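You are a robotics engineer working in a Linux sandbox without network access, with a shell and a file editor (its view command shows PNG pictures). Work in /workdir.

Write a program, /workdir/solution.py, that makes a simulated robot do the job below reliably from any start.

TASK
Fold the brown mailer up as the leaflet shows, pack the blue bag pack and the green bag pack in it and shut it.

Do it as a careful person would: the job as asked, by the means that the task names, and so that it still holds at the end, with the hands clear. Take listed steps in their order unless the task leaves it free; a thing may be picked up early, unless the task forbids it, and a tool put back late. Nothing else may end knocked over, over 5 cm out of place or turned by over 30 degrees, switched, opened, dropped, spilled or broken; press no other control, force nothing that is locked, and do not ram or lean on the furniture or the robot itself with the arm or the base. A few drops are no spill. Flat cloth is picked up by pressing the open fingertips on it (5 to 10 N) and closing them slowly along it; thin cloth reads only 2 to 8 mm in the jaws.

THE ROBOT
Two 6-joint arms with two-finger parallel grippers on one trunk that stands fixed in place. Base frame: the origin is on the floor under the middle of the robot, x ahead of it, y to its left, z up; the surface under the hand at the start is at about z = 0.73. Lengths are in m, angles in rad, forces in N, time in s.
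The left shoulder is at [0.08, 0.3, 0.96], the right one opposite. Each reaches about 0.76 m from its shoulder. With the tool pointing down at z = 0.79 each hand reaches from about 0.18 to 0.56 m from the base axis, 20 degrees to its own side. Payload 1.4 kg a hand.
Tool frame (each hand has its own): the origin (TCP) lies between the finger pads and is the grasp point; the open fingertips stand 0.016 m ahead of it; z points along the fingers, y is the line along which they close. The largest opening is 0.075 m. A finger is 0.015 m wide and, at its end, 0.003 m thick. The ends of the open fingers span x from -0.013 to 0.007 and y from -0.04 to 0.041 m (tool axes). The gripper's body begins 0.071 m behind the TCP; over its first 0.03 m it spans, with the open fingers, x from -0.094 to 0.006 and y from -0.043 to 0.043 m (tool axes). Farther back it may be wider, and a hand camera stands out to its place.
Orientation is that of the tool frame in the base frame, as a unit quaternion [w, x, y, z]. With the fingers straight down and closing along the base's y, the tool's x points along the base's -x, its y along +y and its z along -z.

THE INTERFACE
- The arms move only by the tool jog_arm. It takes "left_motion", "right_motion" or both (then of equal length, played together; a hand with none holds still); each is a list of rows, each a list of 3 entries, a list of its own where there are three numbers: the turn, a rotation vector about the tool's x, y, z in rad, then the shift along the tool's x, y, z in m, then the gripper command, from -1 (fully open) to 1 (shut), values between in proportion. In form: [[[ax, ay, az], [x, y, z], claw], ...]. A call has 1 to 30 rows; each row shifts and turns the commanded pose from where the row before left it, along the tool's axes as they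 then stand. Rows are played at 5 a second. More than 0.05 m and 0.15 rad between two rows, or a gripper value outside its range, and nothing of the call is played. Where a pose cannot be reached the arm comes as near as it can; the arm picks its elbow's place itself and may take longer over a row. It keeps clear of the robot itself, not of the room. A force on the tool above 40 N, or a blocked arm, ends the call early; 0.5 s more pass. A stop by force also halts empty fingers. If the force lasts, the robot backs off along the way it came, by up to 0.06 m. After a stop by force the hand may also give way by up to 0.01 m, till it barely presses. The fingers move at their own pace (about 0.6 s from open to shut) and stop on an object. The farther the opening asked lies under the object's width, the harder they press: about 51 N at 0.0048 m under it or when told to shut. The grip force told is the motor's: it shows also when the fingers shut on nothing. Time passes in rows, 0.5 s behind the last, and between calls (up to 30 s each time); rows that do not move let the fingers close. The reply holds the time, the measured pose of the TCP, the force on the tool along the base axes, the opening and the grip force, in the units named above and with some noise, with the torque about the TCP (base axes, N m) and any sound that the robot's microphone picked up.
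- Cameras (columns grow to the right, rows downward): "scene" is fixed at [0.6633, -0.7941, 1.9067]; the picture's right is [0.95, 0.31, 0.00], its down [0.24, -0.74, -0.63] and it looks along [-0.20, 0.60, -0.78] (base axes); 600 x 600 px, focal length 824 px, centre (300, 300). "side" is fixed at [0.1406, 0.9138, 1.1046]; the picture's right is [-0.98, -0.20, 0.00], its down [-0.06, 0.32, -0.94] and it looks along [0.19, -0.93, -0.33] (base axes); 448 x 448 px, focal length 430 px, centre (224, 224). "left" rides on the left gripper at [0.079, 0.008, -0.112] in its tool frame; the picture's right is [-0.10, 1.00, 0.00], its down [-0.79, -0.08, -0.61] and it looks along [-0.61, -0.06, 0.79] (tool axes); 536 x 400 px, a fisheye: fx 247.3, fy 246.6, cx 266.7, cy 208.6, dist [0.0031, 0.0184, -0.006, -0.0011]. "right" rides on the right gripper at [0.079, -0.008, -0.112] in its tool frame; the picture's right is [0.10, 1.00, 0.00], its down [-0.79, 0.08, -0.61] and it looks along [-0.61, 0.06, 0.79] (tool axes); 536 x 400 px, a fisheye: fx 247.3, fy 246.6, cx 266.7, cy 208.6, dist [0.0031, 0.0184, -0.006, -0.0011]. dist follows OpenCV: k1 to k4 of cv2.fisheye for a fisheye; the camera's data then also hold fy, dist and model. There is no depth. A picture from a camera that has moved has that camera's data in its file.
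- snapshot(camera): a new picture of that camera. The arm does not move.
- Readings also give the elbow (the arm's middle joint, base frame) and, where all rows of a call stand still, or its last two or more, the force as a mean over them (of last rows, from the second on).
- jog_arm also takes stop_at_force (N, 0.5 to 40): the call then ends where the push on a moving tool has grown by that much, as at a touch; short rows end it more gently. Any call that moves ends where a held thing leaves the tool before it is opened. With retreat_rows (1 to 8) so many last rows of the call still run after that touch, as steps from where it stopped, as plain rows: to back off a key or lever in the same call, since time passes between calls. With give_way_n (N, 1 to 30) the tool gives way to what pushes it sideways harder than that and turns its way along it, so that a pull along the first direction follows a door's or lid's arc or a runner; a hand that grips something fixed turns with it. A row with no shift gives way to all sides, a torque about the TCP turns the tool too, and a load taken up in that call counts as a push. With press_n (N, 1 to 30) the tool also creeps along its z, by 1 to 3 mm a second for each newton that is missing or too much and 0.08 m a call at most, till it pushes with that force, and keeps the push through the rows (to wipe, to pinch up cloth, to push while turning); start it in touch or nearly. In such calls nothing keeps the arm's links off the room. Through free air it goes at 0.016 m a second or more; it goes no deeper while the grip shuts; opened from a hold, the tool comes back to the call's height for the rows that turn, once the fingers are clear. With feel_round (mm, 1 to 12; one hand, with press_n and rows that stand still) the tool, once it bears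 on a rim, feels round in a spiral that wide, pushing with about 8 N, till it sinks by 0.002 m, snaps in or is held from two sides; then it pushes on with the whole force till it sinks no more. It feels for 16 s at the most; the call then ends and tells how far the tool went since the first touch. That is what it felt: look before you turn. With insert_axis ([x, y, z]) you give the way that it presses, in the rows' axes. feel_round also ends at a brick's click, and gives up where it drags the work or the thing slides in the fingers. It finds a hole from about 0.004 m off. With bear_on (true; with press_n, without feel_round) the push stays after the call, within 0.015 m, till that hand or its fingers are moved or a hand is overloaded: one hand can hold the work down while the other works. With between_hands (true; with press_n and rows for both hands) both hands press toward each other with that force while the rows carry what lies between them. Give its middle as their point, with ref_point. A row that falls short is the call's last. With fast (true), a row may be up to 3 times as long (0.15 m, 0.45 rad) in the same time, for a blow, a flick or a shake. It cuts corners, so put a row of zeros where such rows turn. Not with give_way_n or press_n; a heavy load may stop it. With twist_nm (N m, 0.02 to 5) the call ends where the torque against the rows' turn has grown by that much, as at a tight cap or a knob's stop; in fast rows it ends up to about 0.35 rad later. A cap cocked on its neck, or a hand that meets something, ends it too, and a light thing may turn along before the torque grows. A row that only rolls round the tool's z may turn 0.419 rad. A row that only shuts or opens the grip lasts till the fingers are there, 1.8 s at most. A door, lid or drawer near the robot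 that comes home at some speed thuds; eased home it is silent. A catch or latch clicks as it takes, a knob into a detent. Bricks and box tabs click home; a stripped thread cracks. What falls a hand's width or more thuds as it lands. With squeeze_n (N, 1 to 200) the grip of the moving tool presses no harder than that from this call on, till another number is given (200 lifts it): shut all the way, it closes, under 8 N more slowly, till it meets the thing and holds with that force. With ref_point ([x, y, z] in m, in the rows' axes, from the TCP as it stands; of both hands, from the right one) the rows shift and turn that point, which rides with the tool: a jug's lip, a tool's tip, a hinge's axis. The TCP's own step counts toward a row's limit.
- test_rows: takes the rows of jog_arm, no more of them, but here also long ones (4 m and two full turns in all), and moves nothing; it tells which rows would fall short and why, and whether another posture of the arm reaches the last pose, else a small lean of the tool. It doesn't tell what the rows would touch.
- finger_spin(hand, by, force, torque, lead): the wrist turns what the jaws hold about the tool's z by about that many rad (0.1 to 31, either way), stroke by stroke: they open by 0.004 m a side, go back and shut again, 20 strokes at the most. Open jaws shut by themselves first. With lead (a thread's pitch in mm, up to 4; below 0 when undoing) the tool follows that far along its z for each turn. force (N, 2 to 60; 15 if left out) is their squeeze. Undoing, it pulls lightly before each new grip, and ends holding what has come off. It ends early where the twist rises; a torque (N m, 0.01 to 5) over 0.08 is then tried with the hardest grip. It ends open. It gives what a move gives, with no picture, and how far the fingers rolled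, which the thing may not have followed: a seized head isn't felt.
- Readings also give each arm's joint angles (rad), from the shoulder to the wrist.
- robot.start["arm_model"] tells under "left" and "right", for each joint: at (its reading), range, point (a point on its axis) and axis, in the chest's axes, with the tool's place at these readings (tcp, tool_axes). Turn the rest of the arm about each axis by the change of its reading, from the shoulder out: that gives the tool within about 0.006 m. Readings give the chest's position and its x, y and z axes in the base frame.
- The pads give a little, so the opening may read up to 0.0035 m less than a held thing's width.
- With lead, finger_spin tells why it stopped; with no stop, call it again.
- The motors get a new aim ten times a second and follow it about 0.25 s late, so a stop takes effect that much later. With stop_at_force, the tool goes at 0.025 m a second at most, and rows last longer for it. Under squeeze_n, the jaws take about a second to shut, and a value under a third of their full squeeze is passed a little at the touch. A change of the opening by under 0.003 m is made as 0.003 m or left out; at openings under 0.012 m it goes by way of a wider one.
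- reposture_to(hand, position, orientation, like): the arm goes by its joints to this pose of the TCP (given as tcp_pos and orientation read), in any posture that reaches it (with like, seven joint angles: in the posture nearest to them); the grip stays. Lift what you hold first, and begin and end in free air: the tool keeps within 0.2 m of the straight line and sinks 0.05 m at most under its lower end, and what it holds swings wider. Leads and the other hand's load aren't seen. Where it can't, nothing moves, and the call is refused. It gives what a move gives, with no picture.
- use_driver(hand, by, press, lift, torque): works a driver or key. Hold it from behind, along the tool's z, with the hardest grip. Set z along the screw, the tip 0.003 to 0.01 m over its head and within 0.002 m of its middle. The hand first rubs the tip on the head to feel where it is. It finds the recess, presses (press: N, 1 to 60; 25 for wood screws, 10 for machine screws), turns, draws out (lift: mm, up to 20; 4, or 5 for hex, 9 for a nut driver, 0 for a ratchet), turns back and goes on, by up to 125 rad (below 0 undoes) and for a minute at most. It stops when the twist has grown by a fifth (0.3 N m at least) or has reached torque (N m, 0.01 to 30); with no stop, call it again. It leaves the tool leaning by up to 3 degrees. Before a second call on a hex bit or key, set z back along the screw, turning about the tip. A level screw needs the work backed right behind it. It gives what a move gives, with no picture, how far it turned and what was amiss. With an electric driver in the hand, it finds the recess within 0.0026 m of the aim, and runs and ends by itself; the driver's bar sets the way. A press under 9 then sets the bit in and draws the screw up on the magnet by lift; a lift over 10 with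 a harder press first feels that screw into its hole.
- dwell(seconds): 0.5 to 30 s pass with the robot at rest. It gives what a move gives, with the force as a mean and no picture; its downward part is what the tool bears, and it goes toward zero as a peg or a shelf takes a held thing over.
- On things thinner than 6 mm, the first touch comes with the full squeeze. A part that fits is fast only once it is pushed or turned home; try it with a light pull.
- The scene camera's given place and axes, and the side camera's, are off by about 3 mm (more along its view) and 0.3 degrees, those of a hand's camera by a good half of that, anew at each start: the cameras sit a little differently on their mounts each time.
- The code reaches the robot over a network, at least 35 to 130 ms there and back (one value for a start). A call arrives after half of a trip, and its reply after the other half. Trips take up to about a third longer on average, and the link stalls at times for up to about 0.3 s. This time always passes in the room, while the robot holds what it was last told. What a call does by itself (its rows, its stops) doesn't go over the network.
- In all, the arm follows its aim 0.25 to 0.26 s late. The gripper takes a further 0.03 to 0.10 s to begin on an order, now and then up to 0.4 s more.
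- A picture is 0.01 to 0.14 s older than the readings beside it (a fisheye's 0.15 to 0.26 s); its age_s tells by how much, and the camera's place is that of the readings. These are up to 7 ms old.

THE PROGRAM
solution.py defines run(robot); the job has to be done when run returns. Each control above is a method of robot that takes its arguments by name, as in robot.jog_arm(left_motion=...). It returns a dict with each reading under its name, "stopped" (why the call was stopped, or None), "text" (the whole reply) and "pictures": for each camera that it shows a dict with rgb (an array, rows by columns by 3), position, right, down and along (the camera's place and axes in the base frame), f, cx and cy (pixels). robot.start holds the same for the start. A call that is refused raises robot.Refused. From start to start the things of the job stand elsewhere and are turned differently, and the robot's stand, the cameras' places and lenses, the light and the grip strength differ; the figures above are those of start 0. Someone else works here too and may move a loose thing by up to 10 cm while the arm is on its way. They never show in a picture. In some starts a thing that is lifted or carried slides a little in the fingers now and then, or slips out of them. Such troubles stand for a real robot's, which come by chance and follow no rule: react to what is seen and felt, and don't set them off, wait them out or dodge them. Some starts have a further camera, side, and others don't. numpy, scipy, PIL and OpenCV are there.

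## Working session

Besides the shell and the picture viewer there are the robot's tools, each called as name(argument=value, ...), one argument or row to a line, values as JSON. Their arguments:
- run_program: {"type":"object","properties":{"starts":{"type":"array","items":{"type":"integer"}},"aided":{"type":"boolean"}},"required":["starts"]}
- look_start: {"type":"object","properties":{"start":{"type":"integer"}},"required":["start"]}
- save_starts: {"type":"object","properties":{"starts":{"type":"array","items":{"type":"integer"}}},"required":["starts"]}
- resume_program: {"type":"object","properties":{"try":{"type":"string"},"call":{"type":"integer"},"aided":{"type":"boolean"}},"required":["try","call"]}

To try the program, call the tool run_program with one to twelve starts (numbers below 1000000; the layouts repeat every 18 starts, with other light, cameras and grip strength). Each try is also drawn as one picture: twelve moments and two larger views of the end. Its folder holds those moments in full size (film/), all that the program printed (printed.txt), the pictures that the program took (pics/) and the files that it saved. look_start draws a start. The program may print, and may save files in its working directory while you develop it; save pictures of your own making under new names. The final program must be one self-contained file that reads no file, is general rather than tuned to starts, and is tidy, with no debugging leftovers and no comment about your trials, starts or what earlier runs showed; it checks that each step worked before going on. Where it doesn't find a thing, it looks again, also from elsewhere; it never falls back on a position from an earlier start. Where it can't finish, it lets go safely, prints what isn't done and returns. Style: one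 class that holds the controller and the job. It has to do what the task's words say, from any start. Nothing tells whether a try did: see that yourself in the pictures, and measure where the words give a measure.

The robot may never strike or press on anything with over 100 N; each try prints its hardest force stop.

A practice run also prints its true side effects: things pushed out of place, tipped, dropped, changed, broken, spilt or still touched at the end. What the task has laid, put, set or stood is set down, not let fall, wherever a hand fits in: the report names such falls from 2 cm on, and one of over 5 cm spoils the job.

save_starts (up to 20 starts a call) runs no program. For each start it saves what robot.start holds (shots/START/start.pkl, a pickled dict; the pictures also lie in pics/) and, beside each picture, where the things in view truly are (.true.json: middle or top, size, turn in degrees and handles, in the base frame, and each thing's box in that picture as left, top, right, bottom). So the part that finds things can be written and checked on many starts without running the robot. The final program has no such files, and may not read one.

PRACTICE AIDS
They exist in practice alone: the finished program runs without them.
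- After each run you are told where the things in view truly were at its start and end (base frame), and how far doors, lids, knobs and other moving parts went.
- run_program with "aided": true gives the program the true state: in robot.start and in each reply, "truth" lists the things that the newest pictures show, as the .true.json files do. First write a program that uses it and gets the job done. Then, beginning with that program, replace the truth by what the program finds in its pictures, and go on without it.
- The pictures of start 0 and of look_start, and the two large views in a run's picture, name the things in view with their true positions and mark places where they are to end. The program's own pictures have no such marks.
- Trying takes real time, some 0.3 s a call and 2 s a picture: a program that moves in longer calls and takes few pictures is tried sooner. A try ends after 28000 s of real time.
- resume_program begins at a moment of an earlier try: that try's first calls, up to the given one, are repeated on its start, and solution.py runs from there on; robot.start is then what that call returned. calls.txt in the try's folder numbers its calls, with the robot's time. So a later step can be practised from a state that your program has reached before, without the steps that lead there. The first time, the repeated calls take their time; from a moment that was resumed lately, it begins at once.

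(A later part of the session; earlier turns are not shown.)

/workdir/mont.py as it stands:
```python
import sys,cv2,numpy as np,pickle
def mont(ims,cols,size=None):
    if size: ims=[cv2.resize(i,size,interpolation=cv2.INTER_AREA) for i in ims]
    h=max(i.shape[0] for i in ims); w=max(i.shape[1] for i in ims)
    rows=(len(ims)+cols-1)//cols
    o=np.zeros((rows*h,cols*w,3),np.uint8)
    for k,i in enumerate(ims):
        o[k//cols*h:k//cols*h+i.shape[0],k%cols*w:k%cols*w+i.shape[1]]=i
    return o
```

View /workdir/v/m0.png

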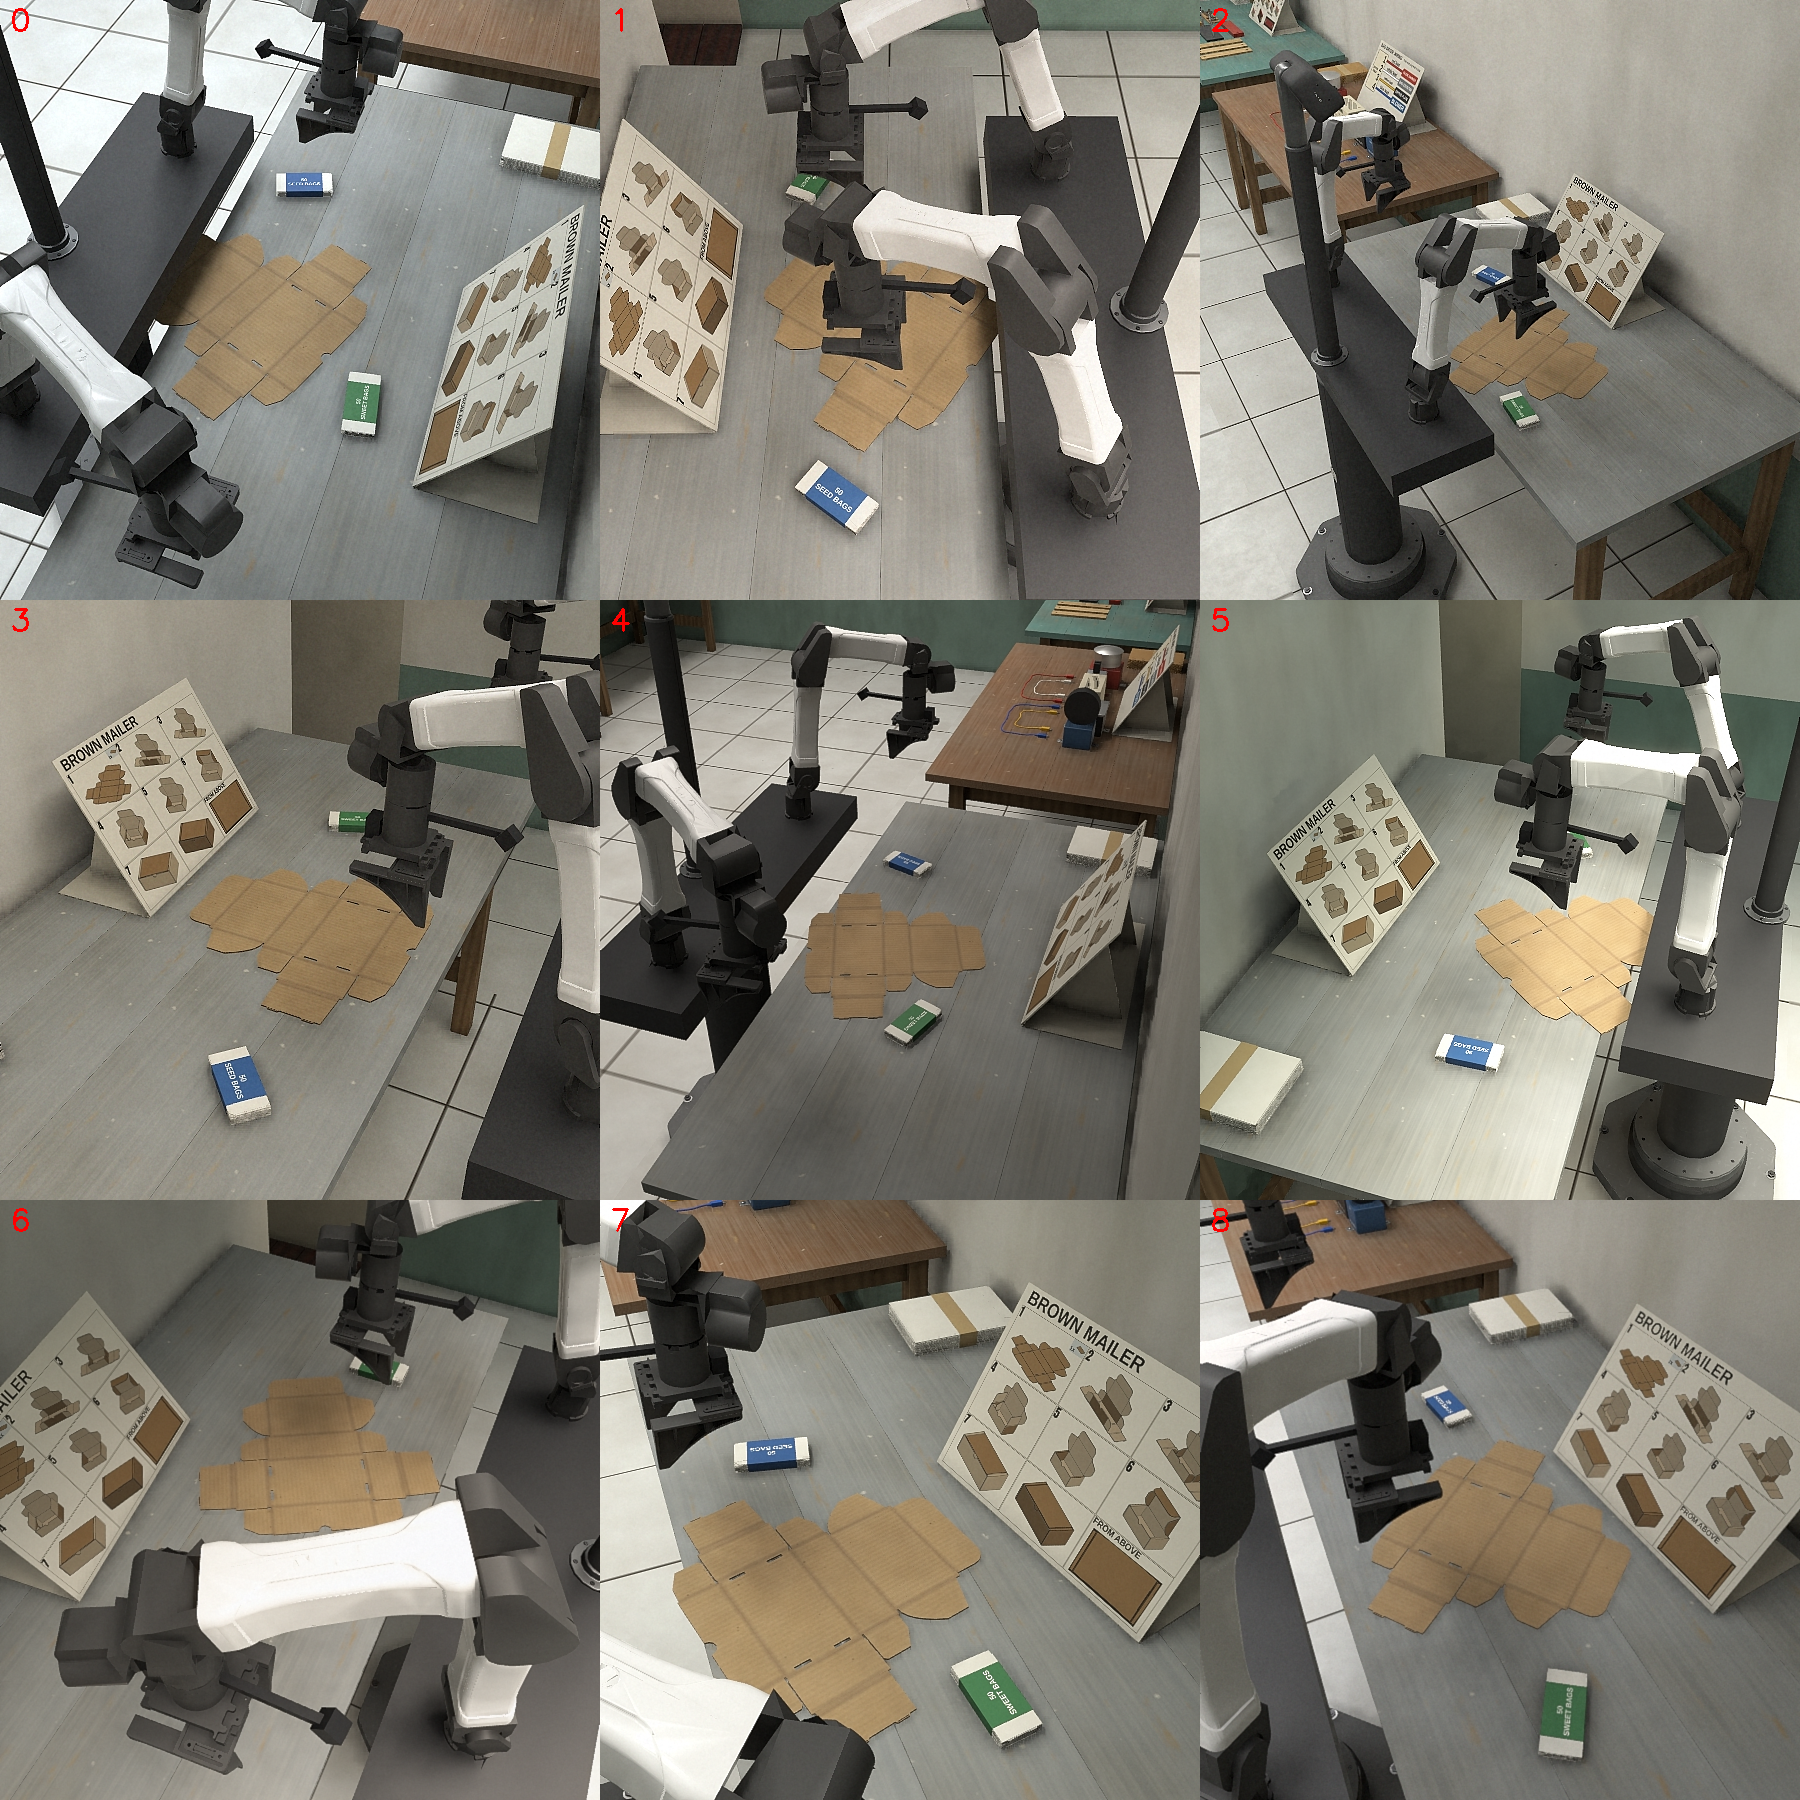

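View /workdir/v/m1.png

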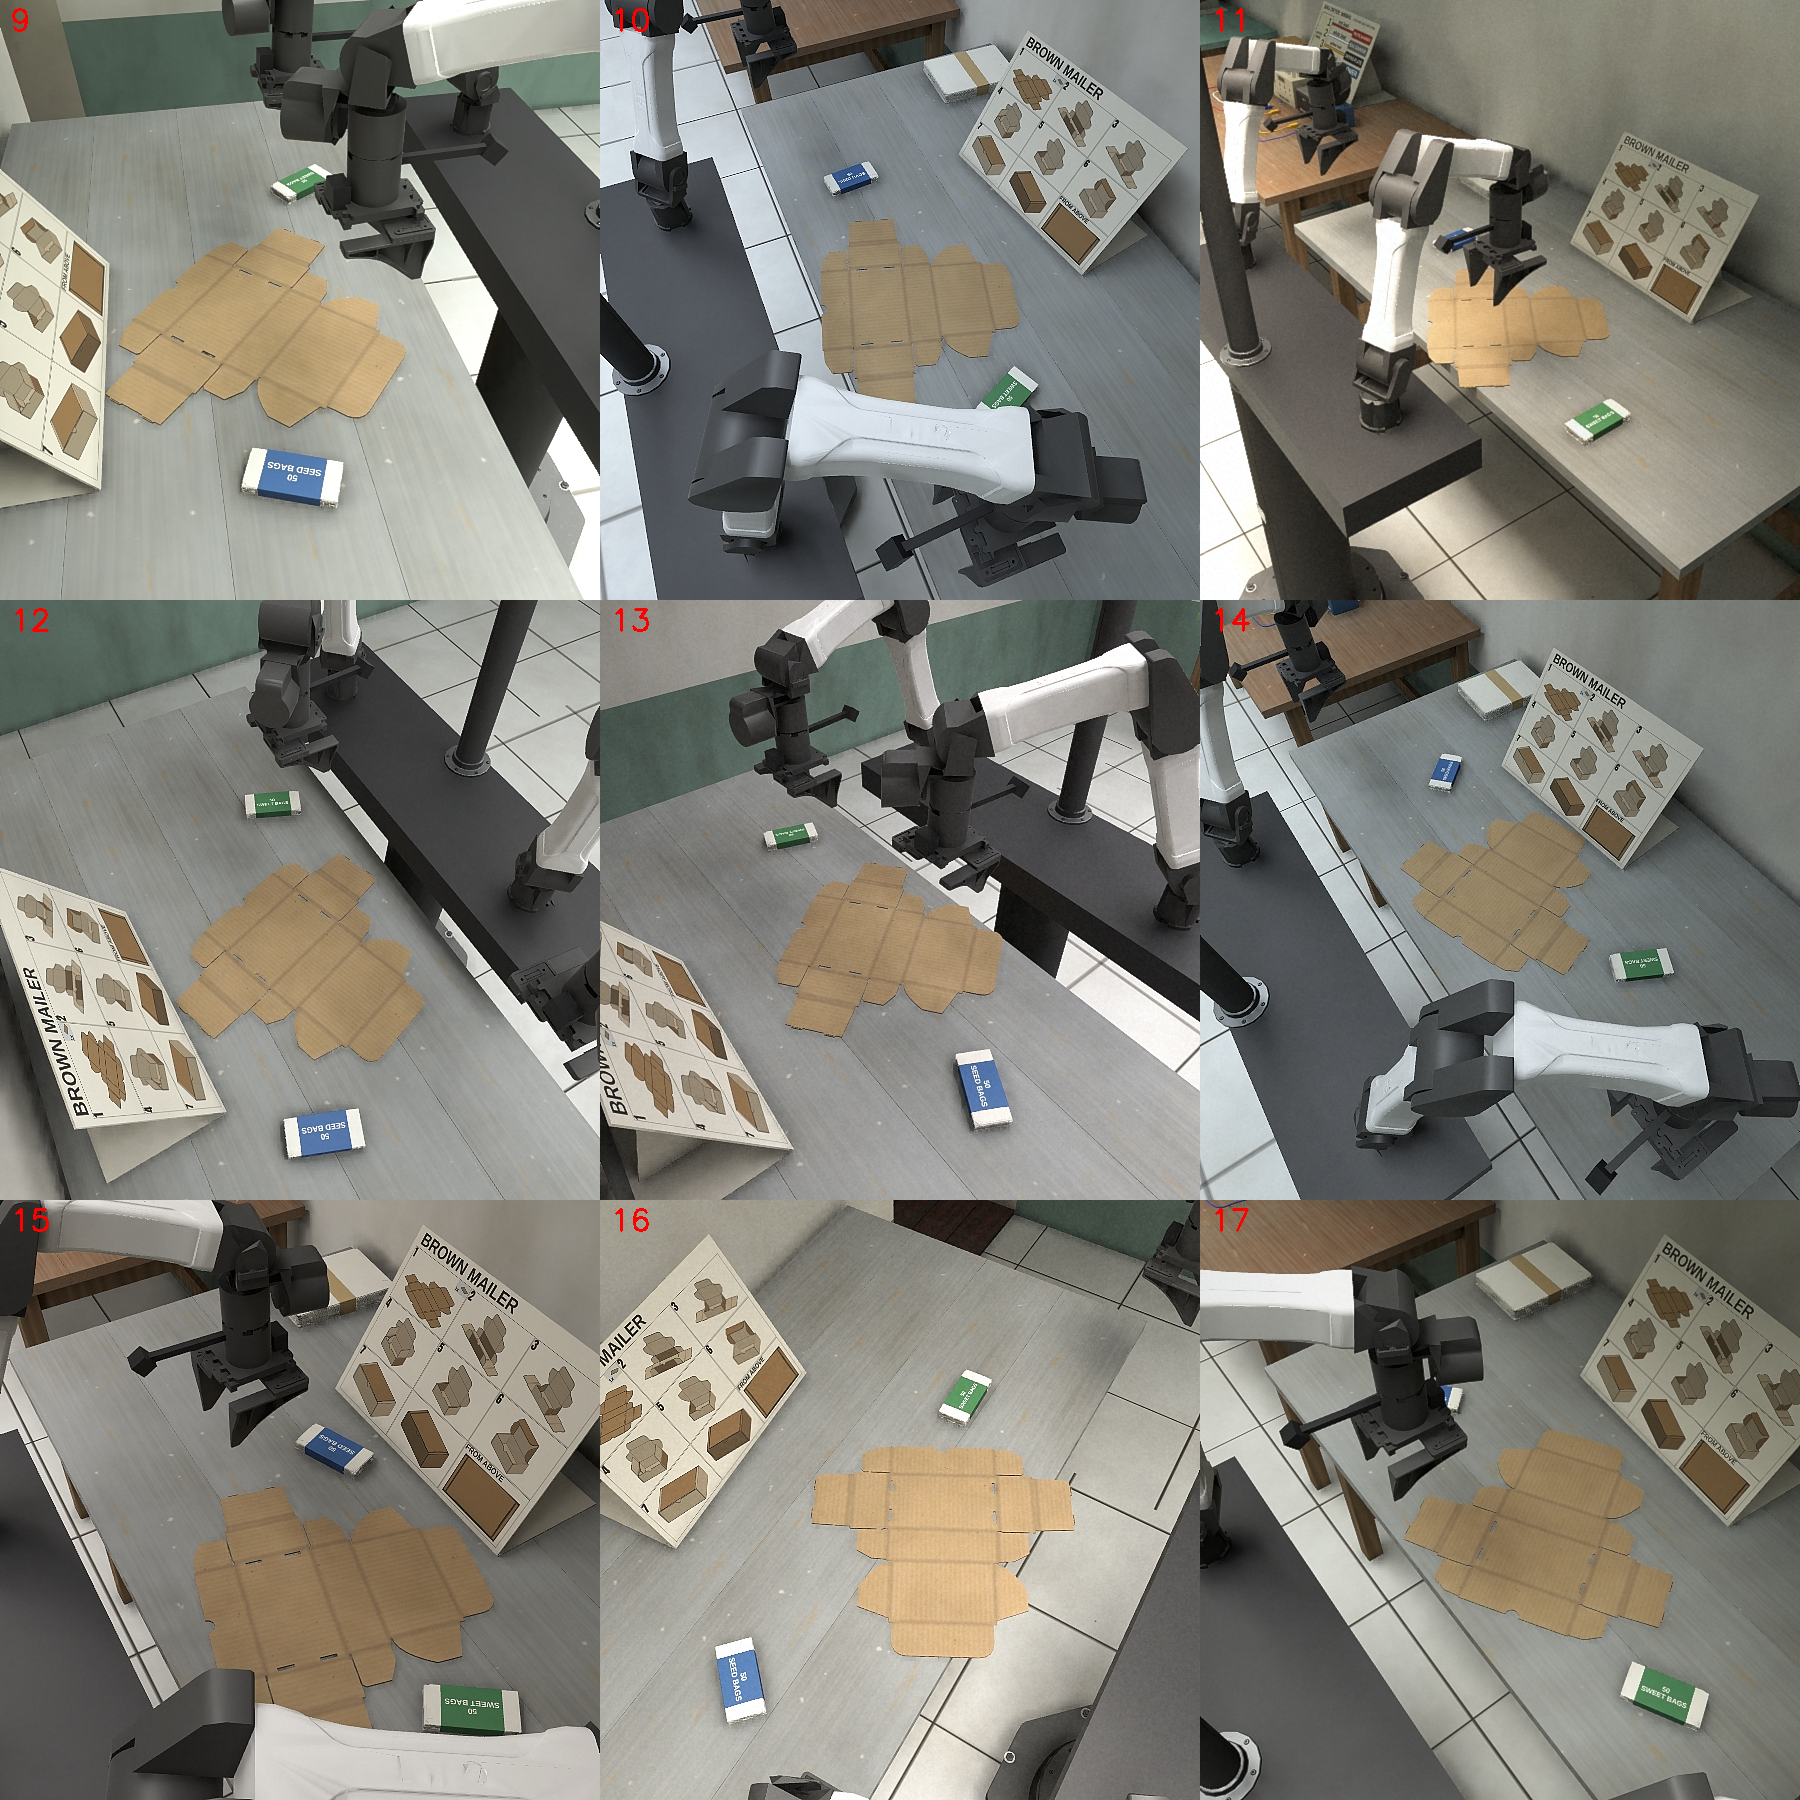

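```bash
cd /workdir; cat > geo.py <<'E'
import json,pickle,numpy as np,collections
acc=collections.defaultdict(lambda:collections.defaultdict(list))
for s in range(18):
    th={}
    for c in ['scene','left','right','side']:
        for t in json.load(open(f'shots/{s}/pics/000_{c}.true.json'))['things']: th[t['name']]=t
    m=th['brown mailer']; c=np.array(m['centre']); 
    if 'brown mailer tuck flap' in th and 'brown mailer front wall' in th:
        d=np.array(th['brown mailer tuck flap']['centre'])-np.array(th['brown mailer front wall']['centre'])
        a=np.arctan2(d[1],d[0])-np.pi/2
    else: a=np.radians(m['yaw'])
    R=np.array([[np.cos(a),np.sin(a),0],[-np.sin(a),np.cos(a),0],[0,0,1]])
    print(s,m['yaw'],round(np.degrees(a),1),[n for n in th if 'mailer' not in n and 'pack' not in n])
    for n,t in th.items():
        if 'moves' in t:
            for k in ['centre','pivot']: acc[n][k].append(R@(np.array(t[k])-c))
            acc[n]['axis'].append(R@np.array(t['axis']))
            if 'handles' in t: acc[n]['h'].append(R@(np.array(t['handles'][0])-c))
            acc[n]['so'].append(np.array(t['shut_open'])/1000)
np.set_printoptions(precision=1,suppress=True)
for n in sorted(acc):
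    print(n[13:].ljust(18),*[f"{k}={np.mean(v,0)*1000}" for k,v in acc[n].items()])
E
python3 geo.py
cat > solution.py <<'E'
import numpy as np
from scipy.spatial.transform import Rotation as Rot
def run(robot):
    s=robot.start
    print(s['text'][:200])
    def q(R):
        x=R.as_quat(); return [x[3],x[0],x[1],x[2]]
    down=Rot.from_quat([0,1,0,0])
    for p,t in [([0.5,0.1,0.95],-0.6),([0.56,0.05,0.95],-0.5),([0.56,0.12,1.02],-0.5)]:
        R=Rot.from_euler('z',-0.2)*Rot.from_euler('y',t)*down
        try:
            r=robot.reposture_to(hand='left',position=p,orientation=q(R))
            print(r['text'])
            r=robot.snapshot(camera='left')
            print(r['text'], r.keys())
        except robot.Refused as e: print('ref',e)
E
```

```text
0 68.0 68.5 []
1 -123.0 -123.3 []
2 -158.0 -157.9 []
3 -90.0 -90.0 []
4 -70.0 -70.0 []
5 142.0 142.0 []
6 -150.0 -149.8 []
7 -76.0 -76.0 []
8 -141.0 -141.3 []
9 47.0 47.4 []
10 -107.0 -107.0 []
11 -123.0 -123.2 []
12 19.0 19.1 []
13 37.0 36.6 []
14 -71.0 -71.0 []
15 -104.0 -104.0 []
16 29.0 29.0 []
17 -58.0 -58.0 []
back wall          centre=[-0.1 83.6  0. ] pivot=[-0.2 54.1  0. ] axis=[1000.7    0.2    0. ] so=[90.  0.]
front wall         centre=[ -0.2 -83.3   0. ] pivot=[ -0.1 -53.9   0. ] axis=[-1000.7    -0.2     0. ] so=[90.  0.]
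left back ear      centre=[-113.7   82.1    0. ] pivot=[-90.1  84.3   0. ] axis=[  -0.7 1001.     0. ] h=[-132.1   78.3    0. ] so=[90.  0.]
left front ear     centre=[-113.9  -81.8    0. ] pivot=[-90.1 -84.2   0. ] axis=[  -0.3 1000.     0. ] h=[-132.1  -78.2    0. ] so=[90.  0.]
left inner wall    centre=[-188.1   -0.1    0. ] pivot=[-159.3   -0.1    0. ] axis=[  -1.9 1000.6    0. ] h=[-209.6   -0.1    0. ] so=[90.  0.]
left lid wing      centre=[-103.6  166.1    0. ] pivot=[-82.1 163.8   0. ] axis=[  -1.9 1000.9    0. ] h=[-124.  177.    0.] so=[90.  0.]
left outer wall    centre=[-123.     0.1    0. ] pivot=[-93.3   0.1   0. ] axis=[  -0.9 1000.6    0. ] so=[90.  0.]
left wall top      centre=[-156.1    0.1    0. ] pivot=[-152.5    0.     0. ] axis=[  -1.6 1000.9    0. ] so=[90.  0.]
lid                centre=[ -0.1 165.6   0. ] pivot=[ -0.3 112.9   0. ] axis=[1000.7    0.2    0. ] so=[90.  0.]
right back ear     centre=[113.5  82.1   0. ] pivot=[89.8 84.1  0. ] axis=[   -0.5 -1000.      0. ] h=[131.8  78.2   0. ] so=[90.  0.]
right front ear    centre=[113.5 -82.2   0. ] pivot=[ 89.8 -84.4   0. ] axis=[    0.7 -1000.      0. ] h=[131.7 -78.2   0. ] so=[90.  0.]
right inner wall   centre=[188.1  -0.1   0. ] pivot=[158.9   0.1   0. ] axis=[  -1.1 -999.2    0. ] h=[209.3  -0.1   0. ] so=[90.  0.]
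right lid wing     centre=[103.3 165.9   0. ] pivot=[ 81.9 163.8   0. ] axis=[   -0.6 -1001.2     0. ] h=[123.7 176.9   0. ] so=[90.  0.]
right outer wall   centre=[122.8   0.    0. ] pivot=[93.2 -0.1  0. ] axis=[  -0.5 -999.9    0. ] so=[90.  0.]
right wall top     centre=[155.7  -0.3   0. ] pivot=[152.4  -0.1   0. ] axis=[  -1.8 -999.6    0. ] so=[90.  0.]
tuck flap          centre=[ -0.3 243.5   0. ] pivot=[ -0.1 217.4   0. ] axis=[1001.7    0.3    0. ] h=[ -0.  261.8   0. ] so=[90.  0.]
```

run_program(
  starts=[7],
  aided=true,
)

```text
start 7: the program ran to its end; ended at 3 s after 5 calls; force stops 0; side effects: none; picture: runs/002_start7/film.png
truly, at the start (base frame, m): brown mailer middle [0.428, -0.045, 0.731], turned -76.0 degrees; blue bag pack middle [0.487, 0.255, 0.738], turned 167.0 degrees; brown mailer inside top [0.431, -0.044, 0.733], turned -76.0 degrees; green bag pack middle [0.616, -0.266, 0.738], turned 96.0 degrees; brown mailer left front ear middle [0.321, 0.046, 0.731], turned to -0.0 degrees (shut 90.0, open 0.0); brown mailer left wall top middle [0.39, 0.107, 0.731], turned to 0.0 degrees (shut 90.0, open 0.0); brown mailer left inner wall middle [0.383, 0.138, 0.731], turned to 0.0 degrees (shut 90.0, open 0.0); brown mailer left outer wall middle [0.398, 0.075, 0.731], turned to -0.0 degrees (shut 90.0, open 0.0); brown mailer left back ear middle [0.48, 0.085, 0.731], turned to 0.0 degrees (shut 90.0, open 0.0); brown mailer front wall middle [0.347, -0.065, 0.731], turned to 0.0 degrees (shut 90.0, open 0.0); brown mailer back wall middle [0.509, -0.025, 0.731], turned to -0.0 degrees (shut 90.0, open 0.0); brown mailer left lid wing middle [0.564, 0.095, 0.731], turned to 0.0 degrees (shut 90.0, open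 0.0); brown mailer right front ear middle [0.375, -0.175, 0.731], turned to -0.0 degrees (shut 90.0, open 0.0); brown mailer lid middle [0.588, -0.005, 0.731], turned to -0.0 degrees (shut 90.0, open 0.0); brown mailer right outer wall middle [0.457, -0.164, 0.731], turned to -0.0 degrees (shut 90.0, open 0.0); brown mailer right back ear middle [0.534, -0.136, 0.731], turned to 0.0 degrees (shut 90.0, open 0.0)
truly, at the end (base frame, m): brown mailer middle [0.428, -0.045, 0.731], turned -76.0 degrees; blue bag pack middle [0.487, 0.255, 0.738], turned 167.0 degrees; brown mailer inside top [0.431, -0.044, 0.733], turned -76.0 degrees; green bag pack middle [0.616, -0.266, 0.738], turned 96.0 degrees; brown mailer left lid wing middle [0.564, 0.095, 0.731], turned to 0.0 degrees (shut 90.0, open 0.0); brown mailer left back ear middle [0.48, 0.085, 0.731], turned to 0.0 degrees (shut 90.0, open 0.0); brown mailer lid middle [0.588, -0.005, 0.731], turned to -0.0 degrees (shut 90.0, open 0.0); brown mailer back wall middle [0.509, -0.025, 0.731], turned to -0.0 degrees (shut 90.0, open 0.0); brown mailer tuck flap middle [0.664, 0.013, 0.731], turned to -0.0 degrees (shut 90.0, open 0.0); brown mailer left outer wall middle [0.398, 0.075, 0.731], turned to -0.0 degrees (shut 90.0, open 0.0); brown mailer left wall top middle [0.39, 0.107, 0.731], turned to 0.0 degrees (shut 90.0, open 0.0); brown mailer left inner wall middle [0.383, 0.138, 0.731], turned to 0.0 degrees (shut 90.0, open 0.0); brown mailer right lid wing middle [0.613, -0.106, 0.731], turned to 0.0 degrees (shut 90.0, open 0.0); brown mailer right back ear middle [0.534, -0.136, 0.731], turned to 0.0 degrees (shut 90.0, open 0.0); brown mailer left front ear middle [0.321, 0.046, 0.731], turned to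 -0.0 degrees (shut 90.0, open 0.0); brown mailer front wall middle [0.347, -0.065, 0.731], turned to 0.0 degrees (shut 90.0, open 0.0)
truly, parts that move: brown mailer left front ear turns from 90 (shut) to 0 (open) degrees: -0 at the start, -0 to -0 on the way, -0 at the end; brown mailer left wall top turns from 90 (shut) to 0 (open) degrees: 0 at the start, 0 to 0 on the way, 0 at the end; brown mailer left inner wall turns from 90 (shut) to 0 (open) degrees: 0 at the start, 0 to 0 on the way, 0 at the end; brown mailer left outer wall turns from 90 (shut) to 0 (open) degrees: -0 at the start, -0 to -0 on the way, -0 at the end; brown mailer left back ear turns from 90 (shut) to 0 (open) degrees: 0 at the start, 0 to 0 on the way, 0 at the end; brown mailer front wall turns from 90 (shut) to 0 (open) degrees: 0 at the start, 0 to 0 on the way, 0 at the end; brown mailer back wall turns from 90 (shut) to 0 (open) degrees: -0 at the start, -0 to -0 on the way, -0 at the end; brown mailer left lid wing turns from 90 (shut) to 0 (open) degrees: 0 at the start, 0 to 0 on the way, 0 at the end
time_s: 0.0
left_tcp_pos: [0.3198, 0.0872, 0.9418]
left_orientation: [-0.002, 0.006, 1.0, -0.007]
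left_wrist_force: [-0.1, -0.2, 0.0]
left_ft_torque: [-0.01, -0.03, -0.01]
left_grip_width: 0.0751
left
time_s: 1.0
left_tcp_pos: [0.4782, 0.1021, 0.9446]
left_orientation: [0.255, 0.075, 0.963, -0.036]
left_wrist_force: [-4.1, 2.7, -1.0]
left_ft_torque: [-0.12, 0.14, 0.04]
left_grip_width: 0.0751
left_finger_force: 0.1
left_joint angles: [0.459, 0.435, 0.0, 1.471, 0.726, 1.689, 0.274]
left_elbow: [0.1781, 0.242, 1.199]
right_tcp_pos: [0.3115, -0.5389, 0.9416]
right_orientation: [0.0, 0.006, 1.0, -0.006]
right_wrist_force: [0.6, 0.0, 0.8]
right_ft_torque: [-0.02, -0.03, -0.01]
right_grip_width: 0.0751
right_finger_force: 0.1
right_joint angles: [-0.677, 0.417, 0.0, 1.471, 1.246, 1.58, -0.665]
right_elbow: [0.1591, -0.38, 1.201]
chest position: [0.0, 0.0002, 0.96]
chest axes: [[1.0, 0.0, 0.0], [0.0, 1.0, 0.0], [0.0, 0.0, 1.0]]
taken dict_keys(['stopped', 'text', 'taken', 'truth', 'pictures'])
time_s: 2.5
left_tcp_pos: [0.5683, 0.0488, 0.9591]
left_orientation: [0.267, 0.098, 0.958, -0.033]
left_wrist_force: [-4.1, 3.8, -1.2]
left_ft_torque: [-0.04, -0.09, -0.05]
left_grip_width: 0.0751
left_finger_force: 0.1
left_joint angles: [0.478, 1.049, 0.0, 0.37, 1.192, 1.702, 0.239]
left_elbow: [0.2809, 0.1849, 1.0921]
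right_tcp_pos: [0.3114, -0.539, 0.9416]
right_orientation: [0.0, 0.006, 1.0, -0.006]
right_wrist_force: [-0.2, 0.0, -0.5]
right_ft_torque: [0.04, 0.01, 0.02]
right_grip_width: 0.0751
right_finger_force: 0.0
right_joint angles: [-0.677, 0.417, 0.0, 1.471, 1.246, 1.58, -0.665]
right_elbow: [0.1591, -0.38, 1.201]
chest position: [0.0, 0.0002, 0.96]
chest axes: [[1.0, 0.0, 0.0], [0.0, 1.0, 0.0], [0.0, 0.0, 1.0]]
taken dict_keys(['stopped', 'text', 'taken', 'truth', 'pictures'])
ref it found no way there; nothing moved
```

```bash
cd /workdir; ls -R runs/002_start7; cat runs/002_start7/calls.txt; cat > vis.py <<'E'
import cv2,json,numpy as np
def load(p):
    c=json.load(open(p.replace('.png','.json'))); c['rgb']=cv2.imread(p)[:,:,::-1].copy(); return c
def project(c,P):
    d=np.asarray(P,float)-np.array(c['position'])
    x=d@np.array(c['right']);y=d@np.array(c['down']);z=d@np.array(c['along'])
    if c.get('model')=='fisheye':
        r=np.hypot(x,y)+1e-12; t=np.arctan2(r,z); k=c['dist']
        td=t*(1+k[0]*t**2+k[1]*t**4+k[2]*t**6+k[3]*t**8)
        return np.stack([c['cx']+c['f']*td*x/r,c['cy']+c['fy']*td*y/r],-1)
    return np.stack([c['cx']+c['f']*x/z,c['cy']+c['f']*y/z],-1)
def rect(c,o,u,v,w,h):
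    X,Y=np.meshgrid(np.arange(w),np.arange(h))
    P=np.array(o)+X[...,None]*np.array(u)+Y[...,None]*np.array(v)
    m=project(c,P).astype(np.float32)
    return cv2.remap(c['rgb'],m[...,0],m[...,1],cv2.INTER_CUBIC)
E
python3 -c "
import cv2,glob
from mont import *
ims=[cv2.resize(cv2.imread(p),None,fx=1.6,fy=1.6,interpolation=cv2.INTER_CUBIC) for p in sorted(glob.glob('runs/002_start7/pics/*left.png'))]
cv2.imwrite('v/a.png',mont(ims[-2:],2))"
```

```text
runs/002_start7:
calls.txt
film
film.png
pics
printed.txt
solution.py

runs/002_start7/film:
00_0s.png
01_0s.png
02_0s.png
03_0s.png
04_0s.png
05_0s.png
06_3s.png
07_3s.png
08_3s.png
09_3s.png
10_3s.png
11_3s.png

runs/002_start7/pics:
000_left.json
000_left.png
000_right.json
000_right.png
000_scene.json
000_scene.png
000_side.json
000_side.png
002_left.json
002_left.png
004_left.json
004_left.png
1 1.0 s reposture_to
2 1.0 s snapshot
3 2.5 s reposture_to
4 2.5 s snapshot
```

View /workdir/v/a.png

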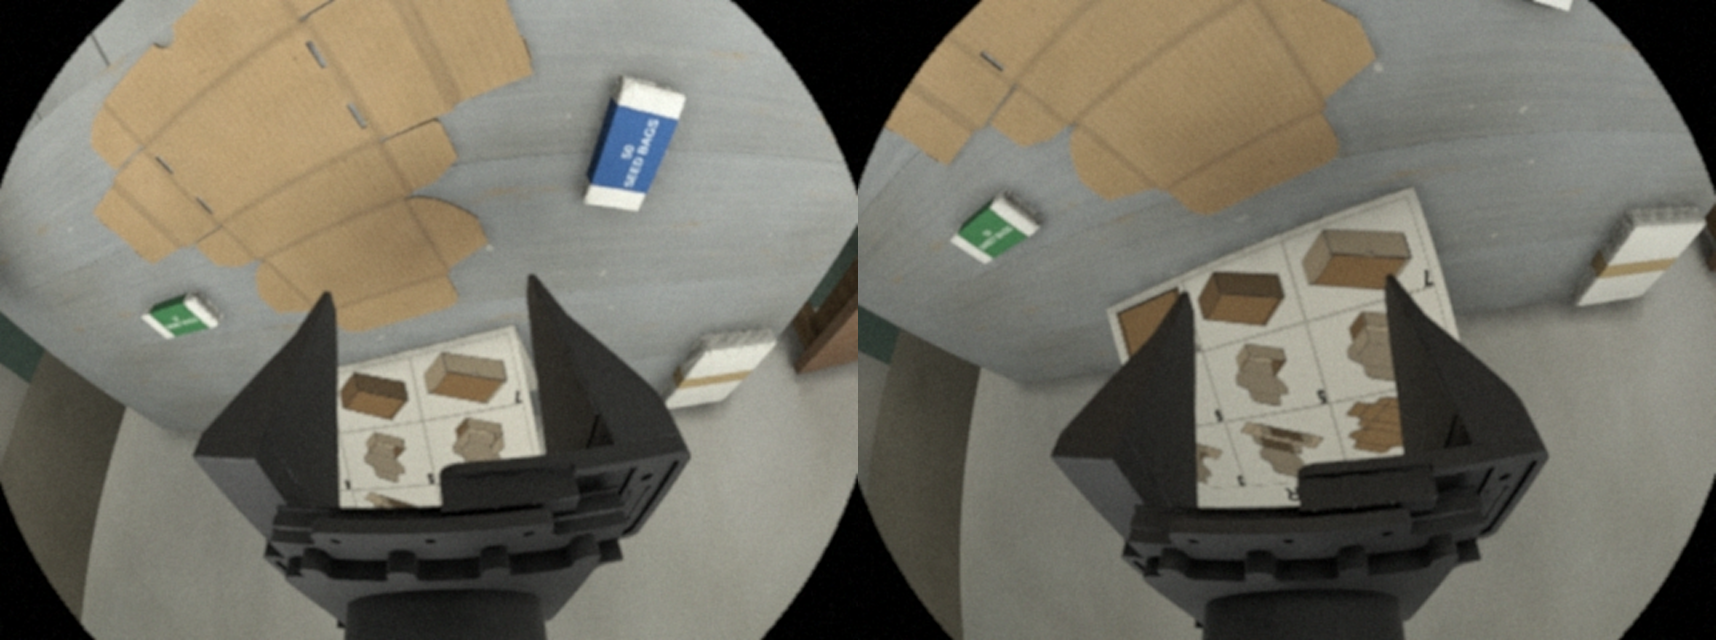

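```bash
cd /workdir; python3 -c "
import cv2,glob,numpy as np
from mont import *
# corners TL,TR,BR,BL
im=cv2.imread('shots/17/pics/000_scene.png')
ref=cv2.imread('shots/15/pics/000_scene.png')
H=cv2.getPerspectiveTransform(np.float32([[422,25],[622,163],[497,354],[336,178]]),np.float32([[0,0],[1400,0],[1400,1150],[0,1150]]))
a=cv2.warpPerspective(ref,H,(1400,1150),flags=cv2.INTER_CUBIC)
cv2.imwrite('v/a.png',a)
"
```

```text
(no output)
```

View /workdir/v/a.png

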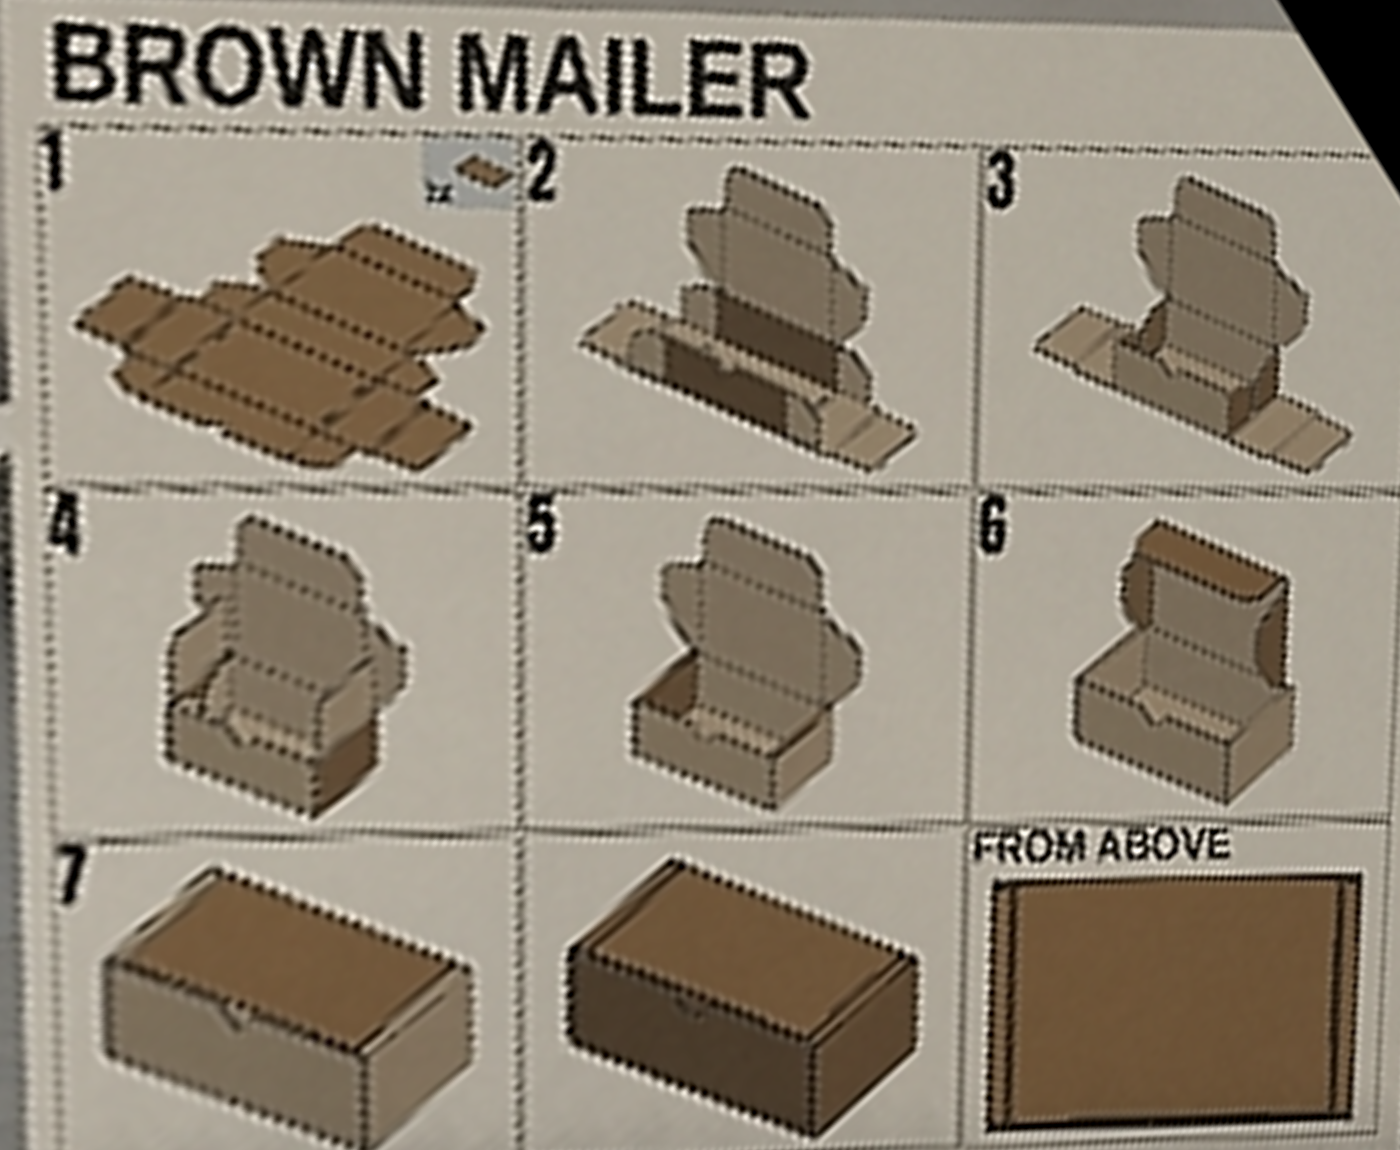

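```bash
cd /workdir; cat > outl.py <<'E'
from vis import *
ims=[]
S=3.0
for s in [7,17,9,12,13,14,16,4]:
    th={t['name']:t for t in json.load(open(f'shots/{s}/pics/000_scene.true.json'))['things']}
    m=th['brown mailer'];a=np.radians(m['yaw']);c=np.array(m['centre']);c[2]=0.733
    ex=np.array([np.cos(a),np.sin(a),0]);ey=np.array([-np.sin(a),np.cos(a),0])
    cam=load(f'shots/{s}/pics/000_scene.png')
    im=rect(cam,c-0.24*ex+0.29*ey,ex/1000/S,-ey/1000/S,int(480*S),int(420*S)).astype(np.float32)
    ims.append(im)
def feat(im): return cv2.GaussianBlur((im[...,0]-im[...,2])/(im.sum(2)+30),(0,0),3).clip(0,0.15)
ref=feat(ims[0]);out=[];Ws=[]
for im in ims:
    W=np.eye(2,3,dtype=np.float32)
    _,W=cv2.findTransformECC(cv2.GaussianBlur(ref,(0,0),8),cv2.GaussianBlur(feat(im),(0,0),8),W,cv2.MOTION_AFFINE,(3,60,1e-5))
    Ws.append(np.vstack([W,[0,0,1]]))
M=np.linalg.inv(np.mean(Ws,0))
for im,W in zip(ims,Ws):
    o=cv2.warpAffine(im,(W@M)[:2],im.shape[1::-1],flags=cv2.INTER_LINEAR|cv2.WARP_INVERSE_MAP)
    out.append(o/np.median(o[800:950,600:850])*150)
o=np.median(out,0); o=((o-60)*1.5).clip(0,255).astype(np.uint8)[:,:,::-1].copy()
for x in range(-220,221,20):
    for y in range(-120,281,20):
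        cv2.circle(o,(int((x+240)*S),int((290-y)*S)),1,(255,0,0),-1)
for x in range(-220,221,20): cv2.putText(o,str(x),(int((x+240)*S)-12,1250),0,0.4,(0,0,255))
for y in range(-120,281,20): cv2.putText(o,str(y),(2,int((290-y)*S)+4),0,0.4,(0,0,255))
cv2.imwrite('v/a.png',o)
E
python3 outl.py
```

```text
(no output)
```

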